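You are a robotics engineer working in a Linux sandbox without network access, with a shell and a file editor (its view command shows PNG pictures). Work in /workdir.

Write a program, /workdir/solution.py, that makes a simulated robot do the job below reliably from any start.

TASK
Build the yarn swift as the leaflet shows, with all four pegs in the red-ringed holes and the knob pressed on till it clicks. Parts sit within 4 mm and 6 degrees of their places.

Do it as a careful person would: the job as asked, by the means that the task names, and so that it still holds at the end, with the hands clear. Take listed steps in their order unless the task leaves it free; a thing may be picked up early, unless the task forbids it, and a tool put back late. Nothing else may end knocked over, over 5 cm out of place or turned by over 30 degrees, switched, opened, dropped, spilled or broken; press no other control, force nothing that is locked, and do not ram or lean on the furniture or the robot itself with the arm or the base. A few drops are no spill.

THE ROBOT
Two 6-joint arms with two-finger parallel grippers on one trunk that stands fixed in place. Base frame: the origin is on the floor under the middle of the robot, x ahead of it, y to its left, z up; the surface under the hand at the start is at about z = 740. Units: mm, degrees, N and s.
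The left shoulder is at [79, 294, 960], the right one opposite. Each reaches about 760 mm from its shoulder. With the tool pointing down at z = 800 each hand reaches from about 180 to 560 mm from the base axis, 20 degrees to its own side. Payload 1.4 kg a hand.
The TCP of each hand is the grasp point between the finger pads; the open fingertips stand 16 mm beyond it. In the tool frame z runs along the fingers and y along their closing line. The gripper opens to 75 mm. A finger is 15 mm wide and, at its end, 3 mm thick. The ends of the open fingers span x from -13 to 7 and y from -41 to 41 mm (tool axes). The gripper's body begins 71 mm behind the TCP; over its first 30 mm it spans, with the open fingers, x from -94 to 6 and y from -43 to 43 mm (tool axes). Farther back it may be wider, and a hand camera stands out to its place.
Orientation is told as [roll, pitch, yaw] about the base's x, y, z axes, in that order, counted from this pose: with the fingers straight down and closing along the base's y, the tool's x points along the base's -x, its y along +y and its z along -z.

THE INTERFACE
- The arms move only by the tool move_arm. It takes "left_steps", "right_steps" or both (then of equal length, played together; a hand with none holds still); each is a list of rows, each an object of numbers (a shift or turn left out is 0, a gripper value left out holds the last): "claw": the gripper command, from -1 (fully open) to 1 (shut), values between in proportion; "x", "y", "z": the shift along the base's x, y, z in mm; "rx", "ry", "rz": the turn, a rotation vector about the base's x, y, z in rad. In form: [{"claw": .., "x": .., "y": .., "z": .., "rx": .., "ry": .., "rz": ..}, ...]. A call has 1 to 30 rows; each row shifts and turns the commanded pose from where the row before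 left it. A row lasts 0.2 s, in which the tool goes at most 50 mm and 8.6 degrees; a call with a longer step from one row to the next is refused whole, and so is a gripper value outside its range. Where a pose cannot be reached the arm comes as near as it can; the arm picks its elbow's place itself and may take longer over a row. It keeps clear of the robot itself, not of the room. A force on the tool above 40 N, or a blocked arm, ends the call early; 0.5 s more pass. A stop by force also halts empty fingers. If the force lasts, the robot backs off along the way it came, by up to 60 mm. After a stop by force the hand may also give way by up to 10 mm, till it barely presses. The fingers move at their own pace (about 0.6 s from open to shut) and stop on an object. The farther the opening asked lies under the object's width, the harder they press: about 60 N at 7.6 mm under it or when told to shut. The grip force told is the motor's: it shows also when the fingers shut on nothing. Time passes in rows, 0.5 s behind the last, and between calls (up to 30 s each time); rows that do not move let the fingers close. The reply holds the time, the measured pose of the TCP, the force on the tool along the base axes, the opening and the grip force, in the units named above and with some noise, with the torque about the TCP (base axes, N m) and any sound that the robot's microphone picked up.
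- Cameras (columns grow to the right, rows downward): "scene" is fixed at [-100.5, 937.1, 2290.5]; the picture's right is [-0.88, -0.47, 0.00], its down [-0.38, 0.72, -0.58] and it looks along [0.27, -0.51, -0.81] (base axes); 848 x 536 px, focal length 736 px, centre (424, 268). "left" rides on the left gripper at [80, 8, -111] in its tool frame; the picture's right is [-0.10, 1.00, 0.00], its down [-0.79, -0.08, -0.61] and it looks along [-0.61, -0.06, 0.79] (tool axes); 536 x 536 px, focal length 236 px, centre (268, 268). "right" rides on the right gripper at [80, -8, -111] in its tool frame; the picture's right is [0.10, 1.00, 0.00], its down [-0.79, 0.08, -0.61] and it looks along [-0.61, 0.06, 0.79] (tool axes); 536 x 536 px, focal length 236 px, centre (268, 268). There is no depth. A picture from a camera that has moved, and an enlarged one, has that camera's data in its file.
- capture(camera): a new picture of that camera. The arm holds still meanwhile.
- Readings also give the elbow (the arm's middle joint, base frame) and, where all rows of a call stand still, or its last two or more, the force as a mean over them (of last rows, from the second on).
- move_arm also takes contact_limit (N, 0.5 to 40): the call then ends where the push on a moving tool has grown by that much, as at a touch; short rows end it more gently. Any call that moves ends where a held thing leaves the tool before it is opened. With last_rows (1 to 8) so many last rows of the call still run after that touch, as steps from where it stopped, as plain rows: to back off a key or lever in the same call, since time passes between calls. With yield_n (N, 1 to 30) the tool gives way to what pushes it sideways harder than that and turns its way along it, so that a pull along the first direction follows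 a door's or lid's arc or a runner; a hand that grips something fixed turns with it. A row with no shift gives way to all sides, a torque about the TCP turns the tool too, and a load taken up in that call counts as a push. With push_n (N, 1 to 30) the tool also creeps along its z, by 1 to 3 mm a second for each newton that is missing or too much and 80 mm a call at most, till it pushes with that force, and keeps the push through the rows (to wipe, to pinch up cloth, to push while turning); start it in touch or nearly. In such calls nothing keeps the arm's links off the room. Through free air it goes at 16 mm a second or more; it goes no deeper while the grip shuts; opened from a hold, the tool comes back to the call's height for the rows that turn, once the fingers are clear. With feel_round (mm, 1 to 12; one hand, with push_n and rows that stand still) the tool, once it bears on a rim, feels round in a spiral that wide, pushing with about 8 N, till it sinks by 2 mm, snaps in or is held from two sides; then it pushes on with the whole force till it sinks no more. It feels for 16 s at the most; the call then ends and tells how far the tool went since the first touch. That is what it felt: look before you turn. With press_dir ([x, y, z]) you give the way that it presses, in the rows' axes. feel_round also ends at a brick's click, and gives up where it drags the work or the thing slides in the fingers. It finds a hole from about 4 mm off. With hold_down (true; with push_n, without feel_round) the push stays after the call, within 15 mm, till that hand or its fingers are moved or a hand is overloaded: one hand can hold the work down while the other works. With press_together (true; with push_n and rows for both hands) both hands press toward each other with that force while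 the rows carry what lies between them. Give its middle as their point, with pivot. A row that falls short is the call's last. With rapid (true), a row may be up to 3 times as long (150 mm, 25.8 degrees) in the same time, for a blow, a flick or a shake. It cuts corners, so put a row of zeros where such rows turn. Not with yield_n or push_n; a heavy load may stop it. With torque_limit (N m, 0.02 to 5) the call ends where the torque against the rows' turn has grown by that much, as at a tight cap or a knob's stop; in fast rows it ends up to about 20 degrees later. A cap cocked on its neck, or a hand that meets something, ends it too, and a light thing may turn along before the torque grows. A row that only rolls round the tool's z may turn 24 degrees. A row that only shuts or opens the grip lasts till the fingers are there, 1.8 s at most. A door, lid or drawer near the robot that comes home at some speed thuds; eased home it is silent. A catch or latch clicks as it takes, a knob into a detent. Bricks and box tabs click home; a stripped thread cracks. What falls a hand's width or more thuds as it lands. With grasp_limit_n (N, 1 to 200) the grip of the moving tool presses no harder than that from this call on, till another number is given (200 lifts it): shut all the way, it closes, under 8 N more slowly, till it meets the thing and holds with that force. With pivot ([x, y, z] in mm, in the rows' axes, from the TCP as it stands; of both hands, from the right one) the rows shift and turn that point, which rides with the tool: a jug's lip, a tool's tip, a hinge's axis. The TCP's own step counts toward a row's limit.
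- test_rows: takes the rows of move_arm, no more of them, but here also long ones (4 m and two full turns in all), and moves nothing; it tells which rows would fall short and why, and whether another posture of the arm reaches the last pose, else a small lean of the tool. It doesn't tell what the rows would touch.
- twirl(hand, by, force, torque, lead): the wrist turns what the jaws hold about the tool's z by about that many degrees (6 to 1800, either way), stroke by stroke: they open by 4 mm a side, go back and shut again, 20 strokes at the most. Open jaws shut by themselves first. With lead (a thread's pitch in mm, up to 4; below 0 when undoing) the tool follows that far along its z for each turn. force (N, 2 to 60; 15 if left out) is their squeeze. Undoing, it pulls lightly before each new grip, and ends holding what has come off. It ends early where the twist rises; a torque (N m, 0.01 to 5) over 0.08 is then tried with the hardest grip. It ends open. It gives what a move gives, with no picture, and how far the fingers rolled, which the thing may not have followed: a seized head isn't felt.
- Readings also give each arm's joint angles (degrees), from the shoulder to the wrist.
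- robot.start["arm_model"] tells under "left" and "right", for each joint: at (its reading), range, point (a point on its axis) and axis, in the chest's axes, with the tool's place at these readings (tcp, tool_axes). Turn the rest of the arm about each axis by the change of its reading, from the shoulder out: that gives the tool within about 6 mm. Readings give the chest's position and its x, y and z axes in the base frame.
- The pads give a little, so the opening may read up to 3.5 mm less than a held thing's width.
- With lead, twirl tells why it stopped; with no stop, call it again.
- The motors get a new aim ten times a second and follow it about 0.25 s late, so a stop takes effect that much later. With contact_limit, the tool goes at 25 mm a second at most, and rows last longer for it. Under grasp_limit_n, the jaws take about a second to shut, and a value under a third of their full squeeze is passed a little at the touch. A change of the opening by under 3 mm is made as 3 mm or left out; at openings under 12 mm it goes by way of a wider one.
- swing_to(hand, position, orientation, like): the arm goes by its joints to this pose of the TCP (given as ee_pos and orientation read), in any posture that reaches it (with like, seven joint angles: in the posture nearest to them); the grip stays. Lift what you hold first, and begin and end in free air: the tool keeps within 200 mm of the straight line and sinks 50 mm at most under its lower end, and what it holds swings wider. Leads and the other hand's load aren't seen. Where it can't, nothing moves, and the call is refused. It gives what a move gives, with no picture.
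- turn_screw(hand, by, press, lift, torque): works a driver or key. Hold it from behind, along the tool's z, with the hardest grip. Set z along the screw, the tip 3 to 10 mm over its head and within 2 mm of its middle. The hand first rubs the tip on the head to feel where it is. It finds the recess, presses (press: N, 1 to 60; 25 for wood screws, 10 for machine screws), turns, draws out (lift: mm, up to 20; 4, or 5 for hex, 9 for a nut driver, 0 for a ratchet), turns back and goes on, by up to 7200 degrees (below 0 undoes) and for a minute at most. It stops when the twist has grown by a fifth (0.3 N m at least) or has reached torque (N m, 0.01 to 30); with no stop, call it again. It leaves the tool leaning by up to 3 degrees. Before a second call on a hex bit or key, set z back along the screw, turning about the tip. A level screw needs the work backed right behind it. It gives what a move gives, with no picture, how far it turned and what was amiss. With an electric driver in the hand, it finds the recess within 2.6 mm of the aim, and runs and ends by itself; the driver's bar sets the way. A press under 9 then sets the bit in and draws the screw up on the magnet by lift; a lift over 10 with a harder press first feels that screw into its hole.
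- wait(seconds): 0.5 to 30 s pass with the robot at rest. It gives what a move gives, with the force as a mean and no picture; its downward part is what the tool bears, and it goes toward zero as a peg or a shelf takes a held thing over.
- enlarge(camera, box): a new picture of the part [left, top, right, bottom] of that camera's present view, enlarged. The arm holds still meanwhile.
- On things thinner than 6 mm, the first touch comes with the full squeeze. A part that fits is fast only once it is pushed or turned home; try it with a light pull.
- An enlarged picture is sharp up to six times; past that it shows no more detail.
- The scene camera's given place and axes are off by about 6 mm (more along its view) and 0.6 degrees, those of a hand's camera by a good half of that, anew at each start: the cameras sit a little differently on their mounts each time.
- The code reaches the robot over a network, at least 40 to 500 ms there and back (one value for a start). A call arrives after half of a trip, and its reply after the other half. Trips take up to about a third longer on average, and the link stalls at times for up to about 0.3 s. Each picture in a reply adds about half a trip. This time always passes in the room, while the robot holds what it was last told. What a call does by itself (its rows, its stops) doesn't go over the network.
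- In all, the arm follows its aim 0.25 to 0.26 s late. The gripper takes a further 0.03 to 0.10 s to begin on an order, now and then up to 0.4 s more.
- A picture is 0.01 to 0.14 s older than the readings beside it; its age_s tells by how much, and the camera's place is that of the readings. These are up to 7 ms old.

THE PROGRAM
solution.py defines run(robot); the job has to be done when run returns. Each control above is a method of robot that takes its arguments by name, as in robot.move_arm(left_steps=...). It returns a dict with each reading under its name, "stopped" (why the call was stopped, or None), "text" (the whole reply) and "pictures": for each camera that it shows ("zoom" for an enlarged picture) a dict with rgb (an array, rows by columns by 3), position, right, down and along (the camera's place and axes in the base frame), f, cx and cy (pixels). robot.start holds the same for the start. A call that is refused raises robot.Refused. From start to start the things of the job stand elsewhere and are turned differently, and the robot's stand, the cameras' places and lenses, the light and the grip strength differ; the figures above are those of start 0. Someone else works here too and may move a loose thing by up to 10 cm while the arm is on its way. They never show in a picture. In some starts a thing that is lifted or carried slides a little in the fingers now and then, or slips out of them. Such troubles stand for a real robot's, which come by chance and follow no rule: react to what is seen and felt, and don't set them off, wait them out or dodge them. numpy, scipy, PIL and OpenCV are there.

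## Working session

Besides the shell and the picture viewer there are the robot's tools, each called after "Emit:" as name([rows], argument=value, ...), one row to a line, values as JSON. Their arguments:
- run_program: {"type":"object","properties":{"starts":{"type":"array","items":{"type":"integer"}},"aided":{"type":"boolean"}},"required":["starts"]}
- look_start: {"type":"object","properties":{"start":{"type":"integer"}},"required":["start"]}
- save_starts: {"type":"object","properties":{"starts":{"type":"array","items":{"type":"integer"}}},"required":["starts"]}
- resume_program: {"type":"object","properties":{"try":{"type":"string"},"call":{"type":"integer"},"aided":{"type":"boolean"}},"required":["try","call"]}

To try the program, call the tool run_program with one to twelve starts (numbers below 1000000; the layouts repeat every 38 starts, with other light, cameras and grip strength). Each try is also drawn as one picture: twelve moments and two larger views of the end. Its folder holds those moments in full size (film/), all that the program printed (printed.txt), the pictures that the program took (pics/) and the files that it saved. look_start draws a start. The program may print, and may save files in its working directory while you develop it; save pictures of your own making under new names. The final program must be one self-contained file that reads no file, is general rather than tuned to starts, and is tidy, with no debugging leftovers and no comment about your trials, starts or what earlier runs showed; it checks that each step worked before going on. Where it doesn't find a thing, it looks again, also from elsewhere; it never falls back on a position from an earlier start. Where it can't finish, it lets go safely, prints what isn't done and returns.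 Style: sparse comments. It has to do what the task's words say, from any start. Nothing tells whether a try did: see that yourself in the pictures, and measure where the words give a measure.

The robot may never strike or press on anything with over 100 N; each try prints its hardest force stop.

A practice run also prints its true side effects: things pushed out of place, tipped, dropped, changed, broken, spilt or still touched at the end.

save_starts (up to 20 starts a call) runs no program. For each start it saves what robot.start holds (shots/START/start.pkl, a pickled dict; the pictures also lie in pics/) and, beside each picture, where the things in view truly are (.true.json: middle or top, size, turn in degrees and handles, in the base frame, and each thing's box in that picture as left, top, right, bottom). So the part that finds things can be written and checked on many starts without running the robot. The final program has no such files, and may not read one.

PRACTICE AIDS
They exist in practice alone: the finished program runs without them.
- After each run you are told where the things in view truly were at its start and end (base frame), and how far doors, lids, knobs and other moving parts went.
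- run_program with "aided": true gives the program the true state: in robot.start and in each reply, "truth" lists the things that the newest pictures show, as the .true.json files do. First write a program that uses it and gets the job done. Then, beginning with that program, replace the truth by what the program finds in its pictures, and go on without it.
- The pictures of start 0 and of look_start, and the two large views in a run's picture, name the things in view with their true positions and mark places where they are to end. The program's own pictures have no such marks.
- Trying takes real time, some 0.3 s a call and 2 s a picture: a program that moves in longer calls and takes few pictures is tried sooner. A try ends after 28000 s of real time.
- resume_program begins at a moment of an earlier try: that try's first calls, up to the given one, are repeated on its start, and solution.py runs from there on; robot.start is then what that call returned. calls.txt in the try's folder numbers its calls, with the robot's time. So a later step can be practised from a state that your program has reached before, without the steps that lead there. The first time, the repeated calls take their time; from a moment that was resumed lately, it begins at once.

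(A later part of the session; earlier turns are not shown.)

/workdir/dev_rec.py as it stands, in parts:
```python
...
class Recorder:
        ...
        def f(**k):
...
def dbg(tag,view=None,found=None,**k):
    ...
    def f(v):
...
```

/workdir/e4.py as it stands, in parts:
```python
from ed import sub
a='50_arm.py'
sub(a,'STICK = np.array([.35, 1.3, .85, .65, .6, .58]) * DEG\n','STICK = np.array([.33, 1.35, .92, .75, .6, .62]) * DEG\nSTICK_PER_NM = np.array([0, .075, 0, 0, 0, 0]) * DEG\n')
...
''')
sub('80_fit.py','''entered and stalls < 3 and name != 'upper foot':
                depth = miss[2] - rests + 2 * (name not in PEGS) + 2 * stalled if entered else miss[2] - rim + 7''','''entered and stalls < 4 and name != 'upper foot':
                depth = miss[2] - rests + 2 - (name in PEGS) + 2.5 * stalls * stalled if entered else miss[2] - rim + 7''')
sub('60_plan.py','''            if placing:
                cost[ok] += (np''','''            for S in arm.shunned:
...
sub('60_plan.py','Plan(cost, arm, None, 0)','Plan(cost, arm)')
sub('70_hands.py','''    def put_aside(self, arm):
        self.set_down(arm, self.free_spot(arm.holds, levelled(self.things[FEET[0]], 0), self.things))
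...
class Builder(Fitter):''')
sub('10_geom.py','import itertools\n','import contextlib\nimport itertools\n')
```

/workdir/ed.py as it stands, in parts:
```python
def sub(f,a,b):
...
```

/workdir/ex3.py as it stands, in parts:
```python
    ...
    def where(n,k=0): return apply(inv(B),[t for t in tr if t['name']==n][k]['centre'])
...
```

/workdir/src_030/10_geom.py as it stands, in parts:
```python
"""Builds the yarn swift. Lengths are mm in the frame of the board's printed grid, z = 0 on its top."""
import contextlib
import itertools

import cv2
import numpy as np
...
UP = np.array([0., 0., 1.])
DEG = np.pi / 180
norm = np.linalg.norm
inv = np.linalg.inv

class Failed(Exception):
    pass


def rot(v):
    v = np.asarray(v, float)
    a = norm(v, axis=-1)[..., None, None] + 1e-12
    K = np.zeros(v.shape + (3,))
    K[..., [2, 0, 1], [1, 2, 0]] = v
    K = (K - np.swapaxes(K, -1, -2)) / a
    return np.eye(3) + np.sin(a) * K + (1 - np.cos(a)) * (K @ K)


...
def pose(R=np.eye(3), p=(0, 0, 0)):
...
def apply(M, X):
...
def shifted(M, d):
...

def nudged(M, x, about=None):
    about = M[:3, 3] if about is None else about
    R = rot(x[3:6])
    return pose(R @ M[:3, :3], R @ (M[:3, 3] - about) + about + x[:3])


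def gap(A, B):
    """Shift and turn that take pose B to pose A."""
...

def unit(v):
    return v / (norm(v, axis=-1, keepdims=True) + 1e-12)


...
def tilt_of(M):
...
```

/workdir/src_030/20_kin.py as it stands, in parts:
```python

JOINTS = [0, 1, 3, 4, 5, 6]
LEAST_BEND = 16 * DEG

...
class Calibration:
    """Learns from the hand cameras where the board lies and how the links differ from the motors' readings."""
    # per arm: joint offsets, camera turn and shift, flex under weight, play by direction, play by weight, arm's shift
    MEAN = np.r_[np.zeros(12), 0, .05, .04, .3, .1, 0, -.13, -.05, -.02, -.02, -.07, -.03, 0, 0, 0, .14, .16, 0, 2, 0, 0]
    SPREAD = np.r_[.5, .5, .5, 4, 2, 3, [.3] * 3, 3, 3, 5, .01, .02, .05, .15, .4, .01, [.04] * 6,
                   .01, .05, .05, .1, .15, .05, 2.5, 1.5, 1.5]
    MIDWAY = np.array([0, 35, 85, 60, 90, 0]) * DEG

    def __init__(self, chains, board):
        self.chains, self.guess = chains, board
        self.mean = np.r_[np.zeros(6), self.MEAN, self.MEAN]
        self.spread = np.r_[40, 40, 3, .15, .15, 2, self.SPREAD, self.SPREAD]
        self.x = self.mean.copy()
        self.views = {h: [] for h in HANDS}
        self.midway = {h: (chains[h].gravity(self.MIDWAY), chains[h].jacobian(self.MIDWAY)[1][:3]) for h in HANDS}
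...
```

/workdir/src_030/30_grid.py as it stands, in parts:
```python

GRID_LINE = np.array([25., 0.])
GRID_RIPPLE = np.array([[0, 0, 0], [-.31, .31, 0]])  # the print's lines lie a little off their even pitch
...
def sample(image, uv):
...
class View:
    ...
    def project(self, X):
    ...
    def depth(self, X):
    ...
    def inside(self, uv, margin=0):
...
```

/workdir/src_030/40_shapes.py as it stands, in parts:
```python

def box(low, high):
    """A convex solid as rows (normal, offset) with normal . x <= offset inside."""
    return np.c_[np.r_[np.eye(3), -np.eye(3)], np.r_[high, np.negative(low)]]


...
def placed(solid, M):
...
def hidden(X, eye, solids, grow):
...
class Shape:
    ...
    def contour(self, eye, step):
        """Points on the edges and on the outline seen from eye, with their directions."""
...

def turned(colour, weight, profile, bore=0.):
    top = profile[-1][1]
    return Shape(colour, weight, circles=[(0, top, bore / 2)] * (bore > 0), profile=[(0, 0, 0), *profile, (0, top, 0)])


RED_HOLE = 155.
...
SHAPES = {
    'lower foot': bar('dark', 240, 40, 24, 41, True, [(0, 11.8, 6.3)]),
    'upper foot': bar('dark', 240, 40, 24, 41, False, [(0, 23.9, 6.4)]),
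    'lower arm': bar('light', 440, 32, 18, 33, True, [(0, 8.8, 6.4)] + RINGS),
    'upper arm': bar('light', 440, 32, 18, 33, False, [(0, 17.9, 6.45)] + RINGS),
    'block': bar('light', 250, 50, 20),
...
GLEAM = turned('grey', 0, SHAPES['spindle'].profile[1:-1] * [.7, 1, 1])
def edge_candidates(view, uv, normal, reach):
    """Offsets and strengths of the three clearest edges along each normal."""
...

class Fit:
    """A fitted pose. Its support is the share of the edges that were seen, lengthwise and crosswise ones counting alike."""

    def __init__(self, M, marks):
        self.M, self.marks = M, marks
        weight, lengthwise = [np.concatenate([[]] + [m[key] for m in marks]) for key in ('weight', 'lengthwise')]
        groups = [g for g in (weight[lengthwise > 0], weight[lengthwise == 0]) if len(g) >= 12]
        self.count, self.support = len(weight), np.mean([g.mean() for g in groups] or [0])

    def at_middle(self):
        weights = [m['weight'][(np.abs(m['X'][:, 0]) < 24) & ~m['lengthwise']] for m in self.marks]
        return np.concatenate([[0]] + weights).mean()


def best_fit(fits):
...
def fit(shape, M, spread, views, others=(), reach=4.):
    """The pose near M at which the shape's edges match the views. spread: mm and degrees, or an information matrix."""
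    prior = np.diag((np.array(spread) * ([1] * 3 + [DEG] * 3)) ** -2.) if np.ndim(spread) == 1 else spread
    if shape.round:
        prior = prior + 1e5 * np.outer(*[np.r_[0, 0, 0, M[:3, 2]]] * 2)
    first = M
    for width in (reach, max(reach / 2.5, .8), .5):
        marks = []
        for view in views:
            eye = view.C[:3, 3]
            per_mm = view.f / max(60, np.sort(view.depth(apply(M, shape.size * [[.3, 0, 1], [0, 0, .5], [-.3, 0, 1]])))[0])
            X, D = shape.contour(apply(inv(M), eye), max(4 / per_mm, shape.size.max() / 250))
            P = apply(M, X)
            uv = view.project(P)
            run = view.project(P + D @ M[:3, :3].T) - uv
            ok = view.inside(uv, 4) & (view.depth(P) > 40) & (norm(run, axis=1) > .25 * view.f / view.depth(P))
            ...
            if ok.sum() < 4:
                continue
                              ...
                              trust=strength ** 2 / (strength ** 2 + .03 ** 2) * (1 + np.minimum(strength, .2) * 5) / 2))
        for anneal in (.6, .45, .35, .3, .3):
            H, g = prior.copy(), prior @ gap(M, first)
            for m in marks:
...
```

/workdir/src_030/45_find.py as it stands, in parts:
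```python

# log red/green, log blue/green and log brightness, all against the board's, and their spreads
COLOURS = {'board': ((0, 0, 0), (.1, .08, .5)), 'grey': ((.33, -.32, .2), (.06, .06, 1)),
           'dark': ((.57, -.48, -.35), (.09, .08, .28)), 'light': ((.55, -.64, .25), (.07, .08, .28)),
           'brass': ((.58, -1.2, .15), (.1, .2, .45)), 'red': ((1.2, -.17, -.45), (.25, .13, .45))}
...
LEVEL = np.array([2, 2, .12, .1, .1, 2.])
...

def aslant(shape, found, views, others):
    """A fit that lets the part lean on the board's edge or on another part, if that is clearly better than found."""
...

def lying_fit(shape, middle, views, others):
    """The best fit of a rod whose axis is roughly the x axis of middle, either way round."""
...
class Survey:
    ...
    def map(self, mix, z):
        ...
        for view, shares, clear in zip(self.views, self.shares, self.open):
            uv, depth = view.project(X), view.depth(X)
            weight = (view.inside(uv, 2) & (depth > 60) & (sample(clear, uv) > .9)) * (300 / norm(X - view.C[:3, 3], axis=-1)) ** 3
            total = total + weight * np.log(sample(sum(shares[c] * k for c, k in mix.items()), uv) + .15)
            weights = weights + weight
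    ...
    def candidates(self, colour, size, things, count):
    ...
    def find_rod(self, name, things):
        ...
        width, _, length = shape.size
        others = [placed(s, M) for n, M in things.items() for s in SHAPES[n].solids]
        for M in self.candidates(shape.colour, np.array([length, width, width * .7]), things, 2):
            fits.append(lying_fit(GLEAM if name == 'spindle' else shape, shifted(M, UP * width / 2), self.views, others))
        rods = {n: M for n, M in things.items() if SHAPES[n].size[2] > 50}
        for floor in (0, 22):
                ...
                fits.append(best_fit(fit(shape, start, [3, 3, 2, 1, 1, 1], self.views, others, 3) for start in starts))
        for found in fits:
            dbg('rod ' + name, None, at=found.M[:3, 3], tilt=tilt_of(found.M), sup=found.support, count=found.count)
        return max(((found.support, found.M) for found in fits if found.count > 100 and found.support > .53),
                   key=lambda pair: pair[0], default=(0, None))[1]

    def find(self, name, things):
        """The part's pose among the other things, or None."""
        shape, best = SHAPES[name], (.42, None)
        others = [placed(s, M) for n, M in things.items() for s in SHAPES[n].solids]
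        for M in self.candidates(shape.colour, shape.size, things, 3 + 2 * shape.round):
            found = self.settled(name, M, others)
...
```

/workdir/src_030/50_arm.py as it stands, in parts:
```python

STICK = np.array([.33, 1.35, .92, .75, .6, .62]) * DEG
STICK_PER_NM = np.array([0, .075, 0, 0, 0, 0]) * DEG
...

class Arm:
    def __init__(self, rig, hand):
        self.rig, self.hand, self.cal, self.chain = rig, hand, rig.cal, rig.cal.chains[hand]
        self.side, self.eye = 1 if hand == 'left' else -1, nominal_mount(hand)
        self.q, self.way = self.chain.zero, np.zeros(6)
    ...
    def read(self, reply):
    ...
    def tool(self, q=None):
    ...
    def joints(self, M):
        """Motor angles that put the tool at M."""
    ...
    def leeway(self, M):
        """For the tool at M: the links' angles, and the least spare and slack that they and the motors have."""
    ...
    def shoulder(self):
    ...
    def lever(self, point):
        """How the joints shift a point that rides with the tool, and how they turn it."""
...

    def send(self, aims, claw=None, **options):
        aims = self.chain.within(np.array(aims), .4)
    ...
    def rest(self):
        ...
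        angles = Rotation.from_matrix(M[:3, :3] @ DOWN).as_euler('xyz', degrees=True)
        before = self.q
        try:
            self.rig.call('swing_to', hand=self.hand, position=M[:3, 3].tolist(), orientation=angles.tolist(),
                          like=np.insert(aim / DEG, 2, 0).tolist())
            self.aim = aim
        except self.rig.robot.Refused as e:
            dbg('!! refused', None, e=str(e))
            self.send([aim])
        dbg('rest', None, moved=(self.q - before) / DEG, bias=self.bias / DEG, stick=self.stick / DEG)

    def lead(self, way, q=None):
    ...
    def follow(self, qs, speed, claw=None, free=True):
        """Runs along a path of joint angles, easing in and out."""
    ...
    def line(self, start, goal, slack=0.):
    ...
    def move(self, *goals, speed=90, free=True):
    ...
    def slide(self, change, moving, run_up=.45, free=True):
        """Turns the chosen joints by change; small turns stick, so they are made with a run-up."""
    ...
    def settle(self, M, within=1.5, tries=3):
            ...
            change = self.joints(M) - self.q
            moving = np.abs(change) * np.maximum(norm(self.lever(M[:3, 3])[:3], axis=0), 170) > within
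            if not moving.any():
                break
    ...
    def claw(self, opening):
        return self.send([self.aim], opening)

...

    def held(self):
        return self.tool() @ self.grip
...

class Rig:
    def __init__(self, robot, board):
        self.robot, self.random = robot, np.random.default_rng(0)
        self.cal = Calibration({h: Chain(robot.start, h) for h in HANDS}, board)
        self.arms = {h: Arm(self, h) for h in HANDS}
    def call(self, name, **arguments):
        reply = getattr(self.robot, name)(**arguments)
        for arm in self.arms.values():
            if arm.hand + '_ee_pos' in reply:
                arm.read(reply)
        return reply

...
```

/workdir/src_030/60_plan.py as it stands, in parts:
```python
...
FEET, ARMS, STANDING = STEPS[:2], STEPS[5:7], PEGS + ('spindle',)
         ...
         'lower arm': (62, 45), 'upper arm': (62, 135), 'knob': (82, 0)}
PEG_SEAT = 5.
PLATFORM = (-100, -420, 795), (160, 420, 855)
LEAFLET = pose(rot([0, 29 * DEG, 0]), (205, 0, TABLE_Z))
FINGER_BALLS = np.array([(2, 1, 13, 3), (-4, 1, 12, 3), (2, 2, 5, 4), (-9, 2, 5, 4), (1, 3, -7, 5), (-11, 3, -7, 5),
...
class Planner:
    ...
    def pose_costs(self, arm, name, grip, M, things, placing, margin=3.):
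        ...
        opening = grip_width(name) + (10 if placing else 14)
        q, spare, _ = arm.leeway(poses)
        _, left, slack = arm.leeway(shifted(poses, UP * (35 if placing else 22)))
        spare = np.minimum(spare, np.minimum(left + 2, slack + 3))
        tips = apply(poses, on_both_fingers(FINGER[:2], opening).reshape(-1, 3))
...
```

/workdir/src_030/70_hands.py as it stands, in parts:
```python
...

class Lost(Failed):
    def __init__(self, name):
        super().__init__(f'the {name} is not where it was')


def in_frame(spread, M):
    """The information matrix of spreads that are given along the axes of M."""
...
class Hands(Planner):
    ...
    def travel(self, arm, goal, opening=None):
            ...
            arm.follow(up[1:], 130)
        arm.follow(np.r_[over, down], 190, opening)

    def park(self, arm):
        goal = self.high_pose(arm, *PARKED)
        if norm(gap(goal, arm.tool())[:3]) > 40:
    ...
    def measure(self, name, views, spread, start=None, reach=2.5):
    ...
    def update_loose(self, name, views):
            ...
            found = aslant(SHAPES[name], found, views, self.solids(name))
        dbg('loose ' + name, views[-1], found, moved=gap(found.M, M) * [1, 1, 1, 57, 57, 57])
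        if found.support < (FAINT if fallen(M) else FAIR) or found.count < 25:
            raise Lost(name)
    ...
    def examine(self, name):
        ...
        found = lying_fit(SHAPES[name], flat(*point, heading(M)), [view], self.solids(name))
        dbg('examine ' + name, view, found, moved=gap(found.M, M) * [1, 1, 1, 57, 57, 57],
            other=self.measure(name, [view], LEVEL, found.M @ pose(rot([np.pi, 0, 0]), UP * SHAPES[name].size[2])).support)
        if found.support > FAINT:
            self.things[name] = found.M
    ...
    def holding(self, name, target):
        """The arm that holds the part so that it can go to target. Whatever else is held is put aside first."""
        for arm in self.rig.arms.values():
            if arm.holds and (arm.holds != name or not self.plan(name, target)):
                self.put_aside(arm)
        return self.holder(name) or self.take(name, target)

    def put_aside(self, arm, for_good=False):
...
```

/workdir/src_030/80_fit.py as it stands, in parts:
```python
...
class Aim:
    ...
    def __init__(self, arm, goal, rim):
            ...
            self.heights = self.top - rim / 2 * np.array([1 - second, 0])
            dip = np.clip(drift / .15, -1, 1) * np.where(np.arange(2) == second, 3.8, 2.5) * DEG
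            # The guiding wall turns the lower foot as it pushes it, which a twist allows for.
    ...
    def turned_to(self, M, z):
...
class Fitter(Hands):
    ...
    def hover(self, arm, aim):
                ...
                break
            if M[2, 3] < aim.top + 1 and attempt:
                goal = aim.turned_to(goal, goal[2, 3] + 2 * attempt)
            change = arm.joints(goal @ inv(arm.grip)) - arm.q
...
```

```bash
cd /workdir && cat > p31.py <<'E'
from ed import sub
sub('60_plan.py', """        q, spare, _ = arm.leeway(poses)
        _, left, slack = arm.leeway(shifted(poses, UP * (35 if placing else 22)))
""", """        outward = unit((M[:3, 3] - arm.shoulder()) * [1, 1, 0])
        dip = np.cross(UP, outward) * FOOT_DIPS[1] * (placing and name == 'upper foot')
        reached = nudged(np.eye(4), np.r_[0, 0, 0, dip], M[:3, 3]) @ poses
        q, spare, _ = arm.leeway(reached)
        _, left, slack = arm.leeway(shifted(reached, UP * (35 if placing else 22)))
""")
sub('60_plan.py', "PEG_SEAT = 5.\n", "PEG_SEAT = 5.\nFOOT_DIPS = np.array([2.5, 3.8]) * DEG\n")
sub('80_fit.py', "np.where(np.arange(2) == second, 3.8, 2.5) * DEG", "FOOT_DIPS[[1 - second, second]]")
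sub('70_hands.py', """        arm.follow(np.r_[over, down], 190, opening)
""", """        arm.follow(np.r_[over, down], 190, opening)
        if arm.holds:
            self.things[arm.holds] = arm.held()
""")
sub('70_hands.py', '''        """The arm that holds the part so that it can go to target. Whatever else is held is put aside first."""
        for arm in self.rig.arms.values():
            if arm.holds and (arm.holds != name or not self.plan(name, target)):
                self.put_aside(arm)
''', '''        """The arm that holds the part so that it can go to target. What is held awkwardly is put aside first."""
        for arm in self.rig.arms.values():
            plan = arm.holds == name and self.plan(name, target)
            if arm.holds and (not plan or plan.cost > 4 and name not in STANDING):
                self.put_aside(arm)
''')
sub('80_fit.py', """            if M[2, 3] < aim.top + 1 and attempt:
""", """            if arm.leeway(goal @ inv(arm.grip))[1] < -1:
                raise Failed(f'the hand cannot hold the {arm.holds} over its place')
            if M[2, 3] < aim.top + 1 and attempt:
""")
E
python p31.py; awk 'length>120' src/*.py | grep -v "dbg(" | wc -l;  awk 'length>130' src/*.py | grep -v "dbg(" | wc -l; cat t21.py | head -50; python -c "import black" ; python -c "import pyflakes"; python -c "import pycodestyle"
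```

```text
45
9
from t20 import *
for k in map(int,sys.argv[1:]) if sys.argv[1:] else range(26):
    P,B=setup(k);t0=time.time();site,moves=P.choose_site();seats=P.layout(site);out=['%s %d'%((B@site)[:2,3].astype(int),yaw_of(site))]
    park={h:inv(B)@tool_pose((250,s*500,965),s*35) for h,s in zip(HANDS,(1,-1))}
    def go(a,T,tag):
        r=P.route(a,T);a.q=r[2][-1];zs=a.tool(np.concatenate(r))[:,2,3];return int(zs.max())
    for h,a in P.rig.arms.items(): a.q=a.joints(park[h])
    def carry(n,M):
        p=P.plan(n,M)
        if not p: out.append('NOPLAN '+n);P.things[n]=M;return
        p.grip=inv(P.things[n]@rolled(n,p.roll))@p.pick
        if p.roll: out.append('roll%d'%p.roll)
        a=p.arm;a.opening=grip_width(n)+14
        try:
            go(a,shifted(p.pick,UP*50),'');a.q=a.joints(shifted(p.pick,UP*25));a.holds,a.grip=n,inv(p.grip);a.opening-=14
            poses,c=P.pose_costs(a,n,p.grip[None],M,P.things,True,-2);T=poses[c[:,0].argmin(),0]
            top=max(94-M[2,3],0) if n in('riser','ring')+ARMS else 25
            z=go(a,shifted(T,UP*(top+30)),'');out.append(f'{a.hand[0]}{p.cost:.0f}')
            a.holds=None;P.things[n]=M;a.q=a.joints(shifted(T,UP*60));a.opening+=14;go(a,park[a.hand],'')
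        except Failed as e: out.append(f'{n}:{e}');a.holds=None;P.things[n]=M;a.q=a.joints(park[a.hand])
    for n,M in moves: out.append(n+'>');carry(n,M)
    out.append('|')
    for n in STEPS:
        if n!='lower foot': carry(n,seats[n])
        P.done.append(n)
    a,n,g=P.plan_swing(6);out.append('sw %s %d'%(a.hand[0],g[0,3]))
    print(k,'%.0fs'%(time.time()-t0),' '.join(out),flush=True)Traceback (most recent call last):
  File "<string>", line 1, in <module>
    import black
ModuleNotFoundError: No module named 'black'
Traceback (most recent call last):
  File "<string>", line 1, in <module>
    import pyflakes
ModuleNotFoundError: No module named 'pyflakes'
Traceback (most recent call last):
  File "<string>", line 1, in <module>
    import pycodestyle
ModuleNotFoundError: No module named 'pycodestyle'
```

```bash
cd /workdir && cat > p32.py <<'E'
from ed import sub
sub('80_fit.py', """            if arm.leeway(goal @ inv(arm.grip))[1] < -1:
                raise Failed(f'the hand cannot hold the {arm.holds} over its place')
            if M[2, 3] < aim.top + 1 and attempt:
                goal = aim.turned_to(goal, goal[2, 3] + 2 * attempt)
            change = arm.joints(goal @ inv(arm.grip)) - arm.q
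            arm.slide(change, np.abs(change) * np.maximum(norm(arm.lever(M[:3, 3])[:3], axis=0), 170) > 1.3)
""", """            if M[2, 3] < aim.top + 1 and attempt:
                goal = aim.turned_to(goal, goal[2, 3] + 2 * attempt)
            q = arm.joints(goal @ inv(arm.grip))
            if norm(gap(arm.tool(q) @ arm.grip, goal)[:3]) > 6:
                raise Failed(f'the hand cannot hold the {arm.holds} over its place')
            arm.slide(q - arm.q, arm.effects(q - arm.q, M[:3, 3]) > 1.3)
""")
sub('50_arm.py', """            moving = np.abs(change) * np.maximum(norm(self.lever(M[:3, 3])[:3], axis=0), 170) > within
""", """            moving = self.effects(change, M[:3, 3]) > within
""")
sub('50_arm.py', """    def send(self, aims""", '''    def effects(self, change, point):
        """How many mm each joint's share of the change is worth at the point."""
        return np.abs(change) * np.maximum(norm(self.lever(point)[:3], axis=0), 170)

    def send(self, aims''')
sub('50_arm.py', """        before = self.q
        try:
            self.rig.call('swing_to'""", """        try:
            self.rig.call('swing_to'""")
sub('50_arm.py', """        except self.rig.robot.Refused as e:
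            dbg('!! refused', None, e=str(e))
            self.send([aim])
        dbg('rest', None, moved=(self.q - before) / DEG, bias=self.bias / DEG, stick=self.stick / DEG)
""", """        except Refused:
            dbg('!! refused', None)
            self.send([aim])
        dbg('rest', None, bias=self.bias / DEG, stick=self.stick / DEG)
""")
sub('50_arm.py', """        reply = getattr(self.robot, name)(**arguments)
""", """        try:
            reply = getattr(self.robot, name)(**arguments)
        except self.robot.Refused as reason:
            raise Refused(f'{name} was refused: {reason}') from None
""")
sub('10_geom.py', """class Failed(Exception):
    pass
""", '''class Failed(Exception):
    """A step did not work."""


class Refused(Failed):
    """The robot did not take a call."""


class Lost(Failed):
    def __init__(self, name):
        super().__init__(f'the {name} is not where it was')
''')
sub('70_hands.py', """class Lost(Failed):
    def __init__(self, name):
        super().__init__(f'the {name} is not where it was')


""", "")
sub('45_find.py', """        for found in fits:
            dbg('rod ' + name, None, at=found.M[:3, 3], tilt=tilt_of(found.M), sup=found.support, count=found.count)
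""", """        dbg('rod ' + name, None, fits=str([(f.M[:3, 3].round().tolist(), round(tilt_of(f.M)), round(f.support, 2), f.count) for f in fits]))
""")
sub('70_hands.py', """moved=gap(found.M, M) * [1, 1, 1, 57, 57, 57],
            other=self.measure(name, [view], LEVEL, found.M @ pose(rot([np.pi, 0, 0]), UP * SHAPES[name].size[2])).support)
""", """moved=gap(found.M, M) * [1, 1, 1, 57, 57, 57])
""")
E
python p32.py; awk 'length>120 {print FILENAME":"FNR": "$0}' src/*.py | grep -v "dbg(" | sed 's/^src\///'
```

```text
20_kin.py:91:     MEAN = np.r_[np.zeros(12), 0, .05, .04, .3, .1, 0, -.13, -.05, -.02, -.02, -.07, -.03, 0, 0, 0, .14, .16, 0, 2, 0, 0]
20_kin.py:165:                 r = np.einsum('nij,knj->kni', Ls, gap(E.reshape(-1, 4, 4), np.tile(Cs, (len(E), 1, 1))).reshape(len(E), -1, 6))
40_shapes.py:102: RINGS = [(s * x, z, r) for s in (1, -1) for x in (110, RED_HOLE, 200) for z, r in ((18.2, 12.3), (18.2, 6.4), (17.9, 4.9))]
40_shapes.py:113:     'spindle': turned('grey', .75, [(4.8, 0, 0), (6, 1.5, 0), (6, 77, 0), (5.4, 78, 1), (4, 78, 0), (4, 87.2, 0), (2.9, 88.9, 1)]),
40_shapes.py:114:     'peg': turned('dark', .1, [(3.5, 0, 0), (4.6, 1.5, 0), (4.6, 13, 0), (8.1, 13, 0), (8.1, 16, 0), (6.65, 30, 0), (6.65, 80, 0),
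40_shapes.py:142:     """A fitted pose. Its support is the share of the edges that were seen, lengthwise and crosswise ones counting alike."""
40_shapes.py:169:             per_mm = view.f / max(60, np.sort(view.depth(apply(M, shape.size * [[.3, 0, 1], [0, 0, .5], [-.3, 0, 1]])))[0])
40_shapes.py:183:                               trust=strength ** 2 / (strength ** 2 + .03 ** 2) * (1 + np.minimum(strength, .2) * 5) / 2))
45_find.py:23:     likely = np.stack([(1 + (((traits - mean) / spread) ** 2).sum(-1) / 6) ** -4.5 for mean, spread in COLOURS.values()], -1)
45_find.py:64:             weight = (view.inside(uv, 2) & (depth > 60) & (sample(clear, uv) > .9)) * (300 / norm(X - view.C[:3, 3], axis=-1)) ** 3
45_find.py:88:             score = cv2.filter2D(evidence, -1, (body / body.sum() - .6 * rim / rim.sum()).astype('f4'), borderType=cv2.BORDER_CONSTANT)
45_find.py:115:             fits.append(lying_fit(GLEAM if name == 'spindle' else shape, shifted(M, UP * width / 2), self.views, others))
50_arm.py:150:         run = np.r_[0, np.cumsum(np.max([norm(d[:, :3], axis=1), 300 * norm(d[:, 3:], axis=1), speed * 1.6 * elbow], 0) + 1e-6)]
50_arm.py:179:         self.follow(np.concatenate([self.line(a, b)[1:] for a, b in zip((self.tool(),) + goals, goals)]), speed, None, free)
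50_arm.py:207:         """Bears towards the tool pose M and meanwhile pushes the point along way, to overcome force and go on by distance."""
60_plan.py:16:                       [(-44, 0, -130, 36), (-44, 0, -175, 40), (-44, 0, -225, 62), (88, 0, -121, 24), (40, 0, -125, 12)], float)
60_plan.py:74:     """How far the robot, going by its own readings, takes the fingers to pass its platform on their way down to the poses."""
60_plan.py:114:     return nudged(np.eye(4), np.r_[0, 0, 0, angle * DEG, 0, 0], np.array([0, -np.sign(angle) * grip_width(name) / 2, 0]))
60_plan.py:137:         shoulders = [prism(base @ flat(*arm.chain.point[0, :2]), (0, 0, 850), (0, 0, 1020), 60) for arm in self.rig.arms.values()]
60_plan.py:163:             room = np.min([clearance(shifted(T, UP * h), hand_balls(opening), prisms) + h / 15 for h in (0, 15, 40, 80)], 0)
60_plan.py:165:             cost[ok] = np.where(room > margin - 1, (np.maximum(12 - room, 0) / 5) ** 2 + (np.maximum(14 - spare[ok], 0) / 7) ** 2 +
60_plan.py:166:                                 (q[ok][:, 5] / 1.6) ** 2 / 2 + np.maximum(np.abs(sight) - BOARD_HALF + 50, 0).sum(1) / 80, np.inf)
60_plan.py:171:                 cost[ok] += np.clip(-np.minimum(*[clearance(shifted(T, UP * h), SIGHT_BALLS, prisms) for h in (0, 20)]), 0, 12)
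60_plan.py:188:             cost = 0 if target is None else self.pose_costs(arm, name, inv(arm.grip)[None], target, things, True, -2)[1].min()
60_plan.py:211:         """The index of the hole in which one hand can best leave the peg for the other to take it on to target, or None."""
60_plan.py:247:                     cost += 12 if name == PEGS[0] and self.relay(name, seats[name], [seats[n] for n in PEGS[1:]], things) is not None else 60
60_plan.py:252:         """A place for the lower foot that both hands reach and that few parts have to make way for, and the moves to it."""
60_plan.py:267:                 cost += (room < 10) * (100 if name == 'block' else 8 if name in ARMS else 4) + np.clip(25 - room, 0, 15) / 15
60_plan.py:302:         turns = np.arange(0, 360, 30) if fallen(here) else [0] if SHAPES[name].round else yaw_of(here) + np.arange(-90, 90, 15)
60_plan.py:303:         spots = np.array([flat(x, y, 0, turn) for x in range(-150, 151, 20) for y in range(-440, 441, 20) for turn in turns])
60_plan.py:358:         balls, start, goal = hand_balls(max(arm.opening, opening or 0)), arm.tool(), arm.tool(arm.eased(goal[None], 2)[0])
70_hands.py:28:     return [shifted(M, d) @ flat(0, 0, 0, turn) for d in shifts for turn in ((0,) if SHAPES[name].round else (0, 4, -4))]
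70_hands.py:38:         return inv(self.rig.cal.board()) @ tool_pose((x, arm.side * y, 968 + 25 * (ARMS[1] in self.done)), arm.side * yaw, lean)
70_hands.py:178:         self.travel(arm, shifted(plan.pick, UP * (above + 16)), grip_width(name) + 14 + 4 * (name in PEGS) + abs(plan.roll) / 3)
70_hands.py:189:         allowed = [2.5, 1.8, 4] if name in STANDING and not fallen(goal @ inv(grip)) else [2.5, 4, 2] if SHAPES[name].round else [6, 4, 2.5]
80_fit.py:11:     """How a held part is to pass its rims when the shoulder alone lets it down, which is the arm's most exact motion."""
80_fit.py:45:         return np.r_[shift[:2], 0 if self.round else wrap(yaw_of(self.R) - yaw_of(self.turned_to(M, self.last)), 180) * DEG]
80_fit.py:81:         starts = [self.things['spindle']] + [nudged(upright, np.r_[0, 0, 0, lean], apply(upright, UP * 10)) for lean in leans]
80_fit.py:161:         within = np.array({'upper foot': [.45, .22, .2], 'upper arm': [.4, .3, .4]}.get(name, [.6] * 3 if name in STANDING else [.4] * 3))
80_fit.py:197:         """Slides a part that rests on a rim round the spindle towards its place, its free side dipped so that it catches."""
80_fit.py:244:             self.clicked = any('heard' in line and ('snap' in line or 'click' in line) for line in reply['text'].splitlines())
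85_job.py:40:         loose = [n for n in ('block',) + ARMS + FEET + ('riser', 'ring', 'knob') + STANDING if n not in self.done and not self.holder(n)]
85_job.py:101:         self.move_along([name] + borne + list(ARMS[1:]) * (name == ARMS[0] and ARMS[1] in self.done), best.M @ inv(before))
85_job.py:120:         free = sorted(((a, s) for a in ARMS for s in (1, -1) if (a, s) not in taken), key=lambda h: -norm(self.hole(*h)[:2, 3] - near))
```

```bash
cd /workdir && cat ed.py && cat > p33.py <<'E'
from ed import sub
import re
# ---- geometry
sub('10_geom.py', '''"""Builds the yarn swift. Lengths are mm in the frame of the board's printed grid, z = 0 on its top."""''',
'''"""Builds the yarn swift.

The hand cameras place themselves by the board's printed grid and find the parts by colour and by their edges.
Poses are 4 x 4 matrices in the board's frame: mm from its middle, with z = 0 on its top.
"""''')
sub('10_geom.py', """def nudged(M, x, about=None):
    about = M[:3, 3] if about is None else about
    R = rot(x[3:6])
    return pose(R @ M[:3, :3], R @ (M[:3, 3] - about) + about + x[:3])
""", """def pivoted(M, turn, about):
    R = rot(turn)
    return pose(R, about - R @ about) @ M


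def nudged(M, x):
    return pose(rot(x[3:]) @ M[:3, :3], M[:3, 3] + x[:3])
""")
sub('10_geom.py', "def rot(v):", "# Geometry\n\ndef rot(v):")
sub('10_geom.py', """def unit(v):""", """def short_of(limit, value):
    return np.maximum(limit - value, 0)


def unit(v):""")
# ---- kinematics
sub('20_kin.py', "JOINTS = [0, 1, 3, 4, 5, 6]\n", "# Kinematics\n\nJOINTS = [0, 1, 3, 4, 5, 6]  # the third of the seven readings is no joint\n")
sub('20_kin.py', """    # per arm: joint offsets, camera turn and shift, flex under weight, play by direction, play by weight, arm's shift
    MEAN = np.r_[np.zeros(12), 0, .05, .04, .3, .1, 0, -.13, -.05, -.02, -.02, -.07, -.03, 0, 0, 0, .14, .16, 0, 2, 0, 0]
    SPREAD = np.r_[.5, .5, .5, 4, 2, 3, [.3] * 3, 3, 3, 5, .01, .02, .05, .15, .4, .01, [.04] * 6,
                   .01, .05, .05, .1, .15, .05, 2.5, 1.5, 1.5]
""", """    MEAN, SPREAD = np.hstack([
        ([0] * 6, [.5, .5, .5, 4, 2, 3]),  # joint offsets
        ([0] * 6, [.3, .3, .3, 3, 3, 5]),  # the camera's turn and shift
        ([0, .05, .04, .3, .1, 0], [.01, .02, .05, .15, .4, .01]),  # flex under weight
        ([-.13, -.05, -.02, -.02, -.07, -.03], [.04] * 6),  # play by direction
        ([0, 0, 0, .14, .16, 0], [.01, .05, .05, .1, .15, .05]),  # play by weight
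        ([2, 0, 0], [2.5, 1.5, 1.5])])  # the whole arm's shift
""")
sub('20_kin.py', """                r = np.einsum('nij,knj->kni', Ls, gap(E.reshape(-1, 4, 4), np.tile(Cs, (len(E), 1, 1))).reshape(len(E), -1, 6))
""", """                misses = gap(E.reshape(-1, 4, 4), np.tile(Cs, (len(E), 1, 1))).reshape(len(E), -1, 6)
                r = np.einsum('nij,knj->kni', Ls, misses)
""")
sub('30_grid.py', "GRID_LINE =", "# Pictures and the board's grid\n\nGRID_LINE =")
# ---- shapes
sub('40_shapes.py', "def box(low, high):", "# The parts' shapes, and fitting them to edges\n\ndef box(low, high):")
sub('40_shapes.py', """RINGS = [(s * x, z, r) for s in (1, -1) for x in (110, RED_HOLE, 200) for z, r in ((18.2, 12.3), (18.2, 6.4), (17.9, 4.9))]
""", """RINGS = [(s * x, z, r) for s in (1, -1) for x in (110, RED_HOLE, 200)
         for z, r in ((18.2, 12.3), (18.2, 6.4), (17.9, 4.9))]
""")
sub('40_shapes.py', """(5.4, 78, 1), (4, 78, 0), (4, 87.2, 0), (2.9, 88.9, 1)]),
    'peg': turned('dark', .1, [(3.5, 0, 0), (4.6, 1.5, 0), (4.6, 13, 0), (8.1, 13, 0), (8.1, 16, 0), (6.65, 30, 0), (6.65, 80, 0),
                           (8.85, 96, 0), (7.05, 102, 1), (1, 104, 0)]),
""", """(5.4, 78, 1),
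                                    (4, 78, 0), (4, 87.2, 0), (2.9, 88.9, 1)]),
    'peg': turned('dark', .1, [(3.5, 0, 0), (4.6, 1.5, 0), (4.6, 13, 0), (8.1, 13, 0), (8.1, 16, 0),
                               (6.65, 30, 0), (6.65, 80, 0), (8.85, 96, 0), (7.05, 102, 1), (1, 104, 0)]),
""")
sub('40_shapes.py', """def turned(colour, weight, profile, bore=0.):
""", '''def turned(colour, weight, profile, bore=0.):
    """A round part. Its profile lists radius, height and whether a crease shows there."""
''')
sub('40_shapes.py', '''"""A fitted pose. Its support is the share of the edges that were seen, lengthwise and crosswise ones counting alike."""''',
 '''"""A fitted pose. Its support is the share of its edges that show, lengthwise and crosswise ones counting alike."""''')
sub('40_shapes.py', '''"""The pose near M at which the shape's edges match the views. spread: mm and degrees, or an information matrix."""
    prior = np.diag((np.array(spread) * ([1] * 3 + [DEG] * 3)) ** -2.) if np.ndim(spread) == 1 else spread
''', '''"""The pose near M at which the shape's edges match the views. spread: mm and degrees, or an information matrix."""
    prior = information(spread) if np.ndim(spread) == 1 else spread
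''')
s=open('src/40_shapes.py').read()
a=s.index("        marks = []\n        for view in views:");b=s.index("        for anneal in")
s=s[:a]+"        marks = [m for m in (edge_marks(shape, M, view, others, width) for view in views) if m]\n"+s[b:]
s=s.replace("class Fit:",'''def edge_marks(shape, M, view, others, width):
    """Points on the shape's visible edges, each with the picture's edges within width mm of it; None if too few."""
    eye = view.C[:3, 3]
    nearest = view.depth(apply(M, shape.size * [[.3, 0, 1], [0, 0, .5], [-.3, 0, 1]])).min()
    per_mm = view.f / max(60, nearest)
    X, D = shape.contour(apply(inv(M), eye), max(4 / per_mm, shape.size.max() / 250))
    P = apply(M, X)
    uv = view.project(P)
    run = view.project(P + D @ M[:3, :3].T) - uv
    ok = view.inside(uv, 4) & (view.depth(P) > 40) & (norm(run, axis=1) > .25 * view.f / view.depth(P))
    ok[ok] = ~(hidden(P[ok], eye, others, -.2) | hidden(P[ok], eye, view.screens, .8))
    if ok.sum() < 4:
        return None
    normal, soft = unit(run[ok])[:, ::-1] * [1, -1], max(width * per_mm, 2.5)
    where, strength = edge_candidates(view, uv[ok], normal, int(1.3 * soft + 1))
    trust = strength ** 2 / (strength ** 2 + .03 ** 2) * (1 + np.minimum(strength, .2) * 5) / 2
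    return dict(view=view, X=X[ok], uv=uv[ok], normal=normal, where=where, soft=soft, trust=trust,
                lengthwise=(np.abs(D[ok, 0]) > .7) & (not shape.round))


def information(spread, M=np.eye(4)):
    """The information matrix of spreads in mm and degrees that are given along the axes of M."""
    R = np.kron(np.eye(2), M[:3, :3])
    return R @ np.diag((np.array(spread) * ([1] * 3 + [DEG] * 3)) ** -2.) @ R.T


class Fit:''')
open('src/40_shapes.py','w').write(s.rstrip('\n')+'\n')
# ---- find
sub('45_find.py', "# log red/green,", "# Finding the parts\n\n# log red/green,")
sub('45_find.py', """    likely = np.stack([(1 + (((traits - mean) / spread) ** 2).sum(-1) / 6) ** -4.5 for mean, spread in COLOURS.values()], -1)
""", """    misses = np.stack([(((traits - mean) / spread) ** 2).sum(-1) for mean, spread in COLOURS.values()], -1)
    likely = (1 + misses / 6) ** -4.5
""")
sub('45_find.py', """            uv, depth = view.project(X), view.depth(X)
            weight = (view.inside(uv, 2) & (depth > 60) & (sample(clear, uv) > .9)) * (300 / norm(X - view.C[:3, 3], axis=-1)) ** 3
""", """            uv = view.project(X)
            seen = view.inside(uv, 2) & (view.depth(X) > 60) & (sample(clear, uv) > .9)
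            weight = seen * (300 / norm(X - view.C[:3, 3], axis=-1)) ** 3
""")
sub('45_find.py', """            score = cv2.filter2D(evidence, -1, (body / body.sum() - .6 * rim / rim.sum()).astype('f4'), borderType=cv2.BORDER_CONSTANT)
""", """            kernel = body / body.sum() - .6 * rim / rim.sum()
            score = cv2.filter2D(evidence, -1, kernel.astype('f4'), borderType=cv2.BORDER_CONSTANT)
""")
sub('45_find.py', """        for M in self.candidates(shape.colour, np.array([length, width, width * .7]), things, 2):
            fits.append(lying_fit(GLEAM if name == 'spindle' else shape, shifted(M, UP * width / 2), self.views, others))
""", """        lying = GLEAM if name == 'spindle' else shape
        for M in self.candidates(shape.colour, np.array([length, width, width * .7]), things, 2):
            fits.append(lying_fit(lying, shifted(M, UP * width / 2), self.views, others))
""")
sub('45_find.py', """        return max(((found.support, found.M) for found in fits if found.count > 100 and found.support > .53),
                   key=lambda pair: pair[0], default=(0, None))[1]
""", """        fits = [found for found in fits if found.count > 100 and found.support > .53]
        return best_fit(fits).M if fits else None
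""")
sub('45_find.py', """        others = [placed(s, M) for n, M in things.items() for s in SHAPES[n].solids]
        lying""", """        others = solids_of(things)
        lying""")
sub('45_find.py', """        shape, best = SHAPES[name], (.42, None)
        others = [placed(s, M) for n, M in things.items() for s in SHAPES[n].solids]
""", """        shape, others, best = SHAPES[name], solids_of(things), (.42, None)
""")
sub('45_find.py', """def aslant(""", """def solids_of(things, *without):
    return [placed(solid, M) for name, M in things.items() if name not in without for solid in SHAPES[name].solids]


def aslant(""")
# ---- arm
sub('50_arm.py', "STICK = np", "# The arms\n\nSTICK = np")
sub('50_arm.py', "class Arm:\n", '''class Arm:
    """Commands an arm by its joints, leading each by its friction, and keeps track of where the tool truly is."""

''')
sub('50_arm.py', """        run = np.r_[0, np.cumsum(np.max([norm(d[:, :3], axis=1), 300 * norm(d[:, 3:], axis=1), speed * 1.6 * elbow], 0) + 1e-6)]
""", """        steps = np.max([norm(d[:, :3], axis=1), 300 * norm(d[:, 3:], axis=1), speed * 1.6 * elbow], 0)
        run = np.r_[0, np.cumsum(steps + 1e-6)]
""")
sub('50_arm.py', """        self.follow(np.concatenate([self.line(a, b)[1:] for a, b in zip((self.tool(),) + goals, goals)]), speed, None, free)
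""", """        legs = [self.line(start, goal)[1:] for start, goal in zip((self.tool(),) + goals, goals)]
        self.follow(np.concatenate(legs), speed, None, free)
""")
sub('50_arm.py', '''"""Bears towards the tool pose M and meanwhile pushes the point along way, to overcome force and go on by distance."""''',
'''"""Bears towards the tool pose M and pushes the point along way, to overcome force and go on by distance."""''')
sub('50_arm.py', """        return self.send([self.aim], opening)""", """        self.send([self.aim], opening)""")
sub('50_arm.py', """    def held(self):""", """    def rise(self, by, speed, free=True):
        self.move(shifted(self.tool(), UP * by), speed=speed, free=free)

    def held(self):""")
sub('50_arm.py', "class Rig:\n", '''class Rig:
    """The robot with its two arms and their calibration."""

''')
E
python p33.py; grep -n "nudged(" src/*.py | cut -c1-170
```

```text
def sub(f,a,b):
    f='/workdir/src/'+f if '/' not in f and f[0].isdigit() else f
    s=open(f).read();assert s.count(a)==1,(f,a,s.count(a));open(f,'w').write(s.replace(a,b))
src/10_geom.py:81:def nudged(M, x):
src/30_grid.py:99:            C = nudged(C, -np.linalg.solve(H, J.T @ (weight * r) + prior @ gap(C, first)))
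src/40_shapes.py:212:            M = nudged(M, -np.linalg.solve(H, g))
src/60_plan.py:114:    return nudged(np.eye(4), np.r_[0, 0, 0, angle * DEG, 0, 0], np.array([0, -np.sign(angle) * grip_width(name) / 2, 0]))
src/60_plan.py:152:        reached = nudged(np.eye(4), np.r_[0, 0, 0, dip], M[:3, 3]) @ poses
src/60_plan.py:327:        return dict(self.things, **{n: nudged(self.things[n], change, axis) for n in self.done if n in ARMS + PEGS})
src/60_plan.py:377:                        via = arm.eased(nudged(middle, random.normal(size=6) * [60, 60, 30, 0, 0, .4])[None], 8)[0]
src/70_hands.py:152:            start = nudged(M, np.r_[-UP * drop, T[:3, 1] * turn * DEG], apply(T, UP * 10))
src/80_fit.py:36:            M = nudged(M, np.r_[0, 0, 0, self.axis * angle], self.pivot)
src/80_fit.py:81:        starts = [self.things['spindle']] + [nudged(upright, np.r_[0, 0, 0, lean], apply(upright, UP * 10)) for lean in leans]
```

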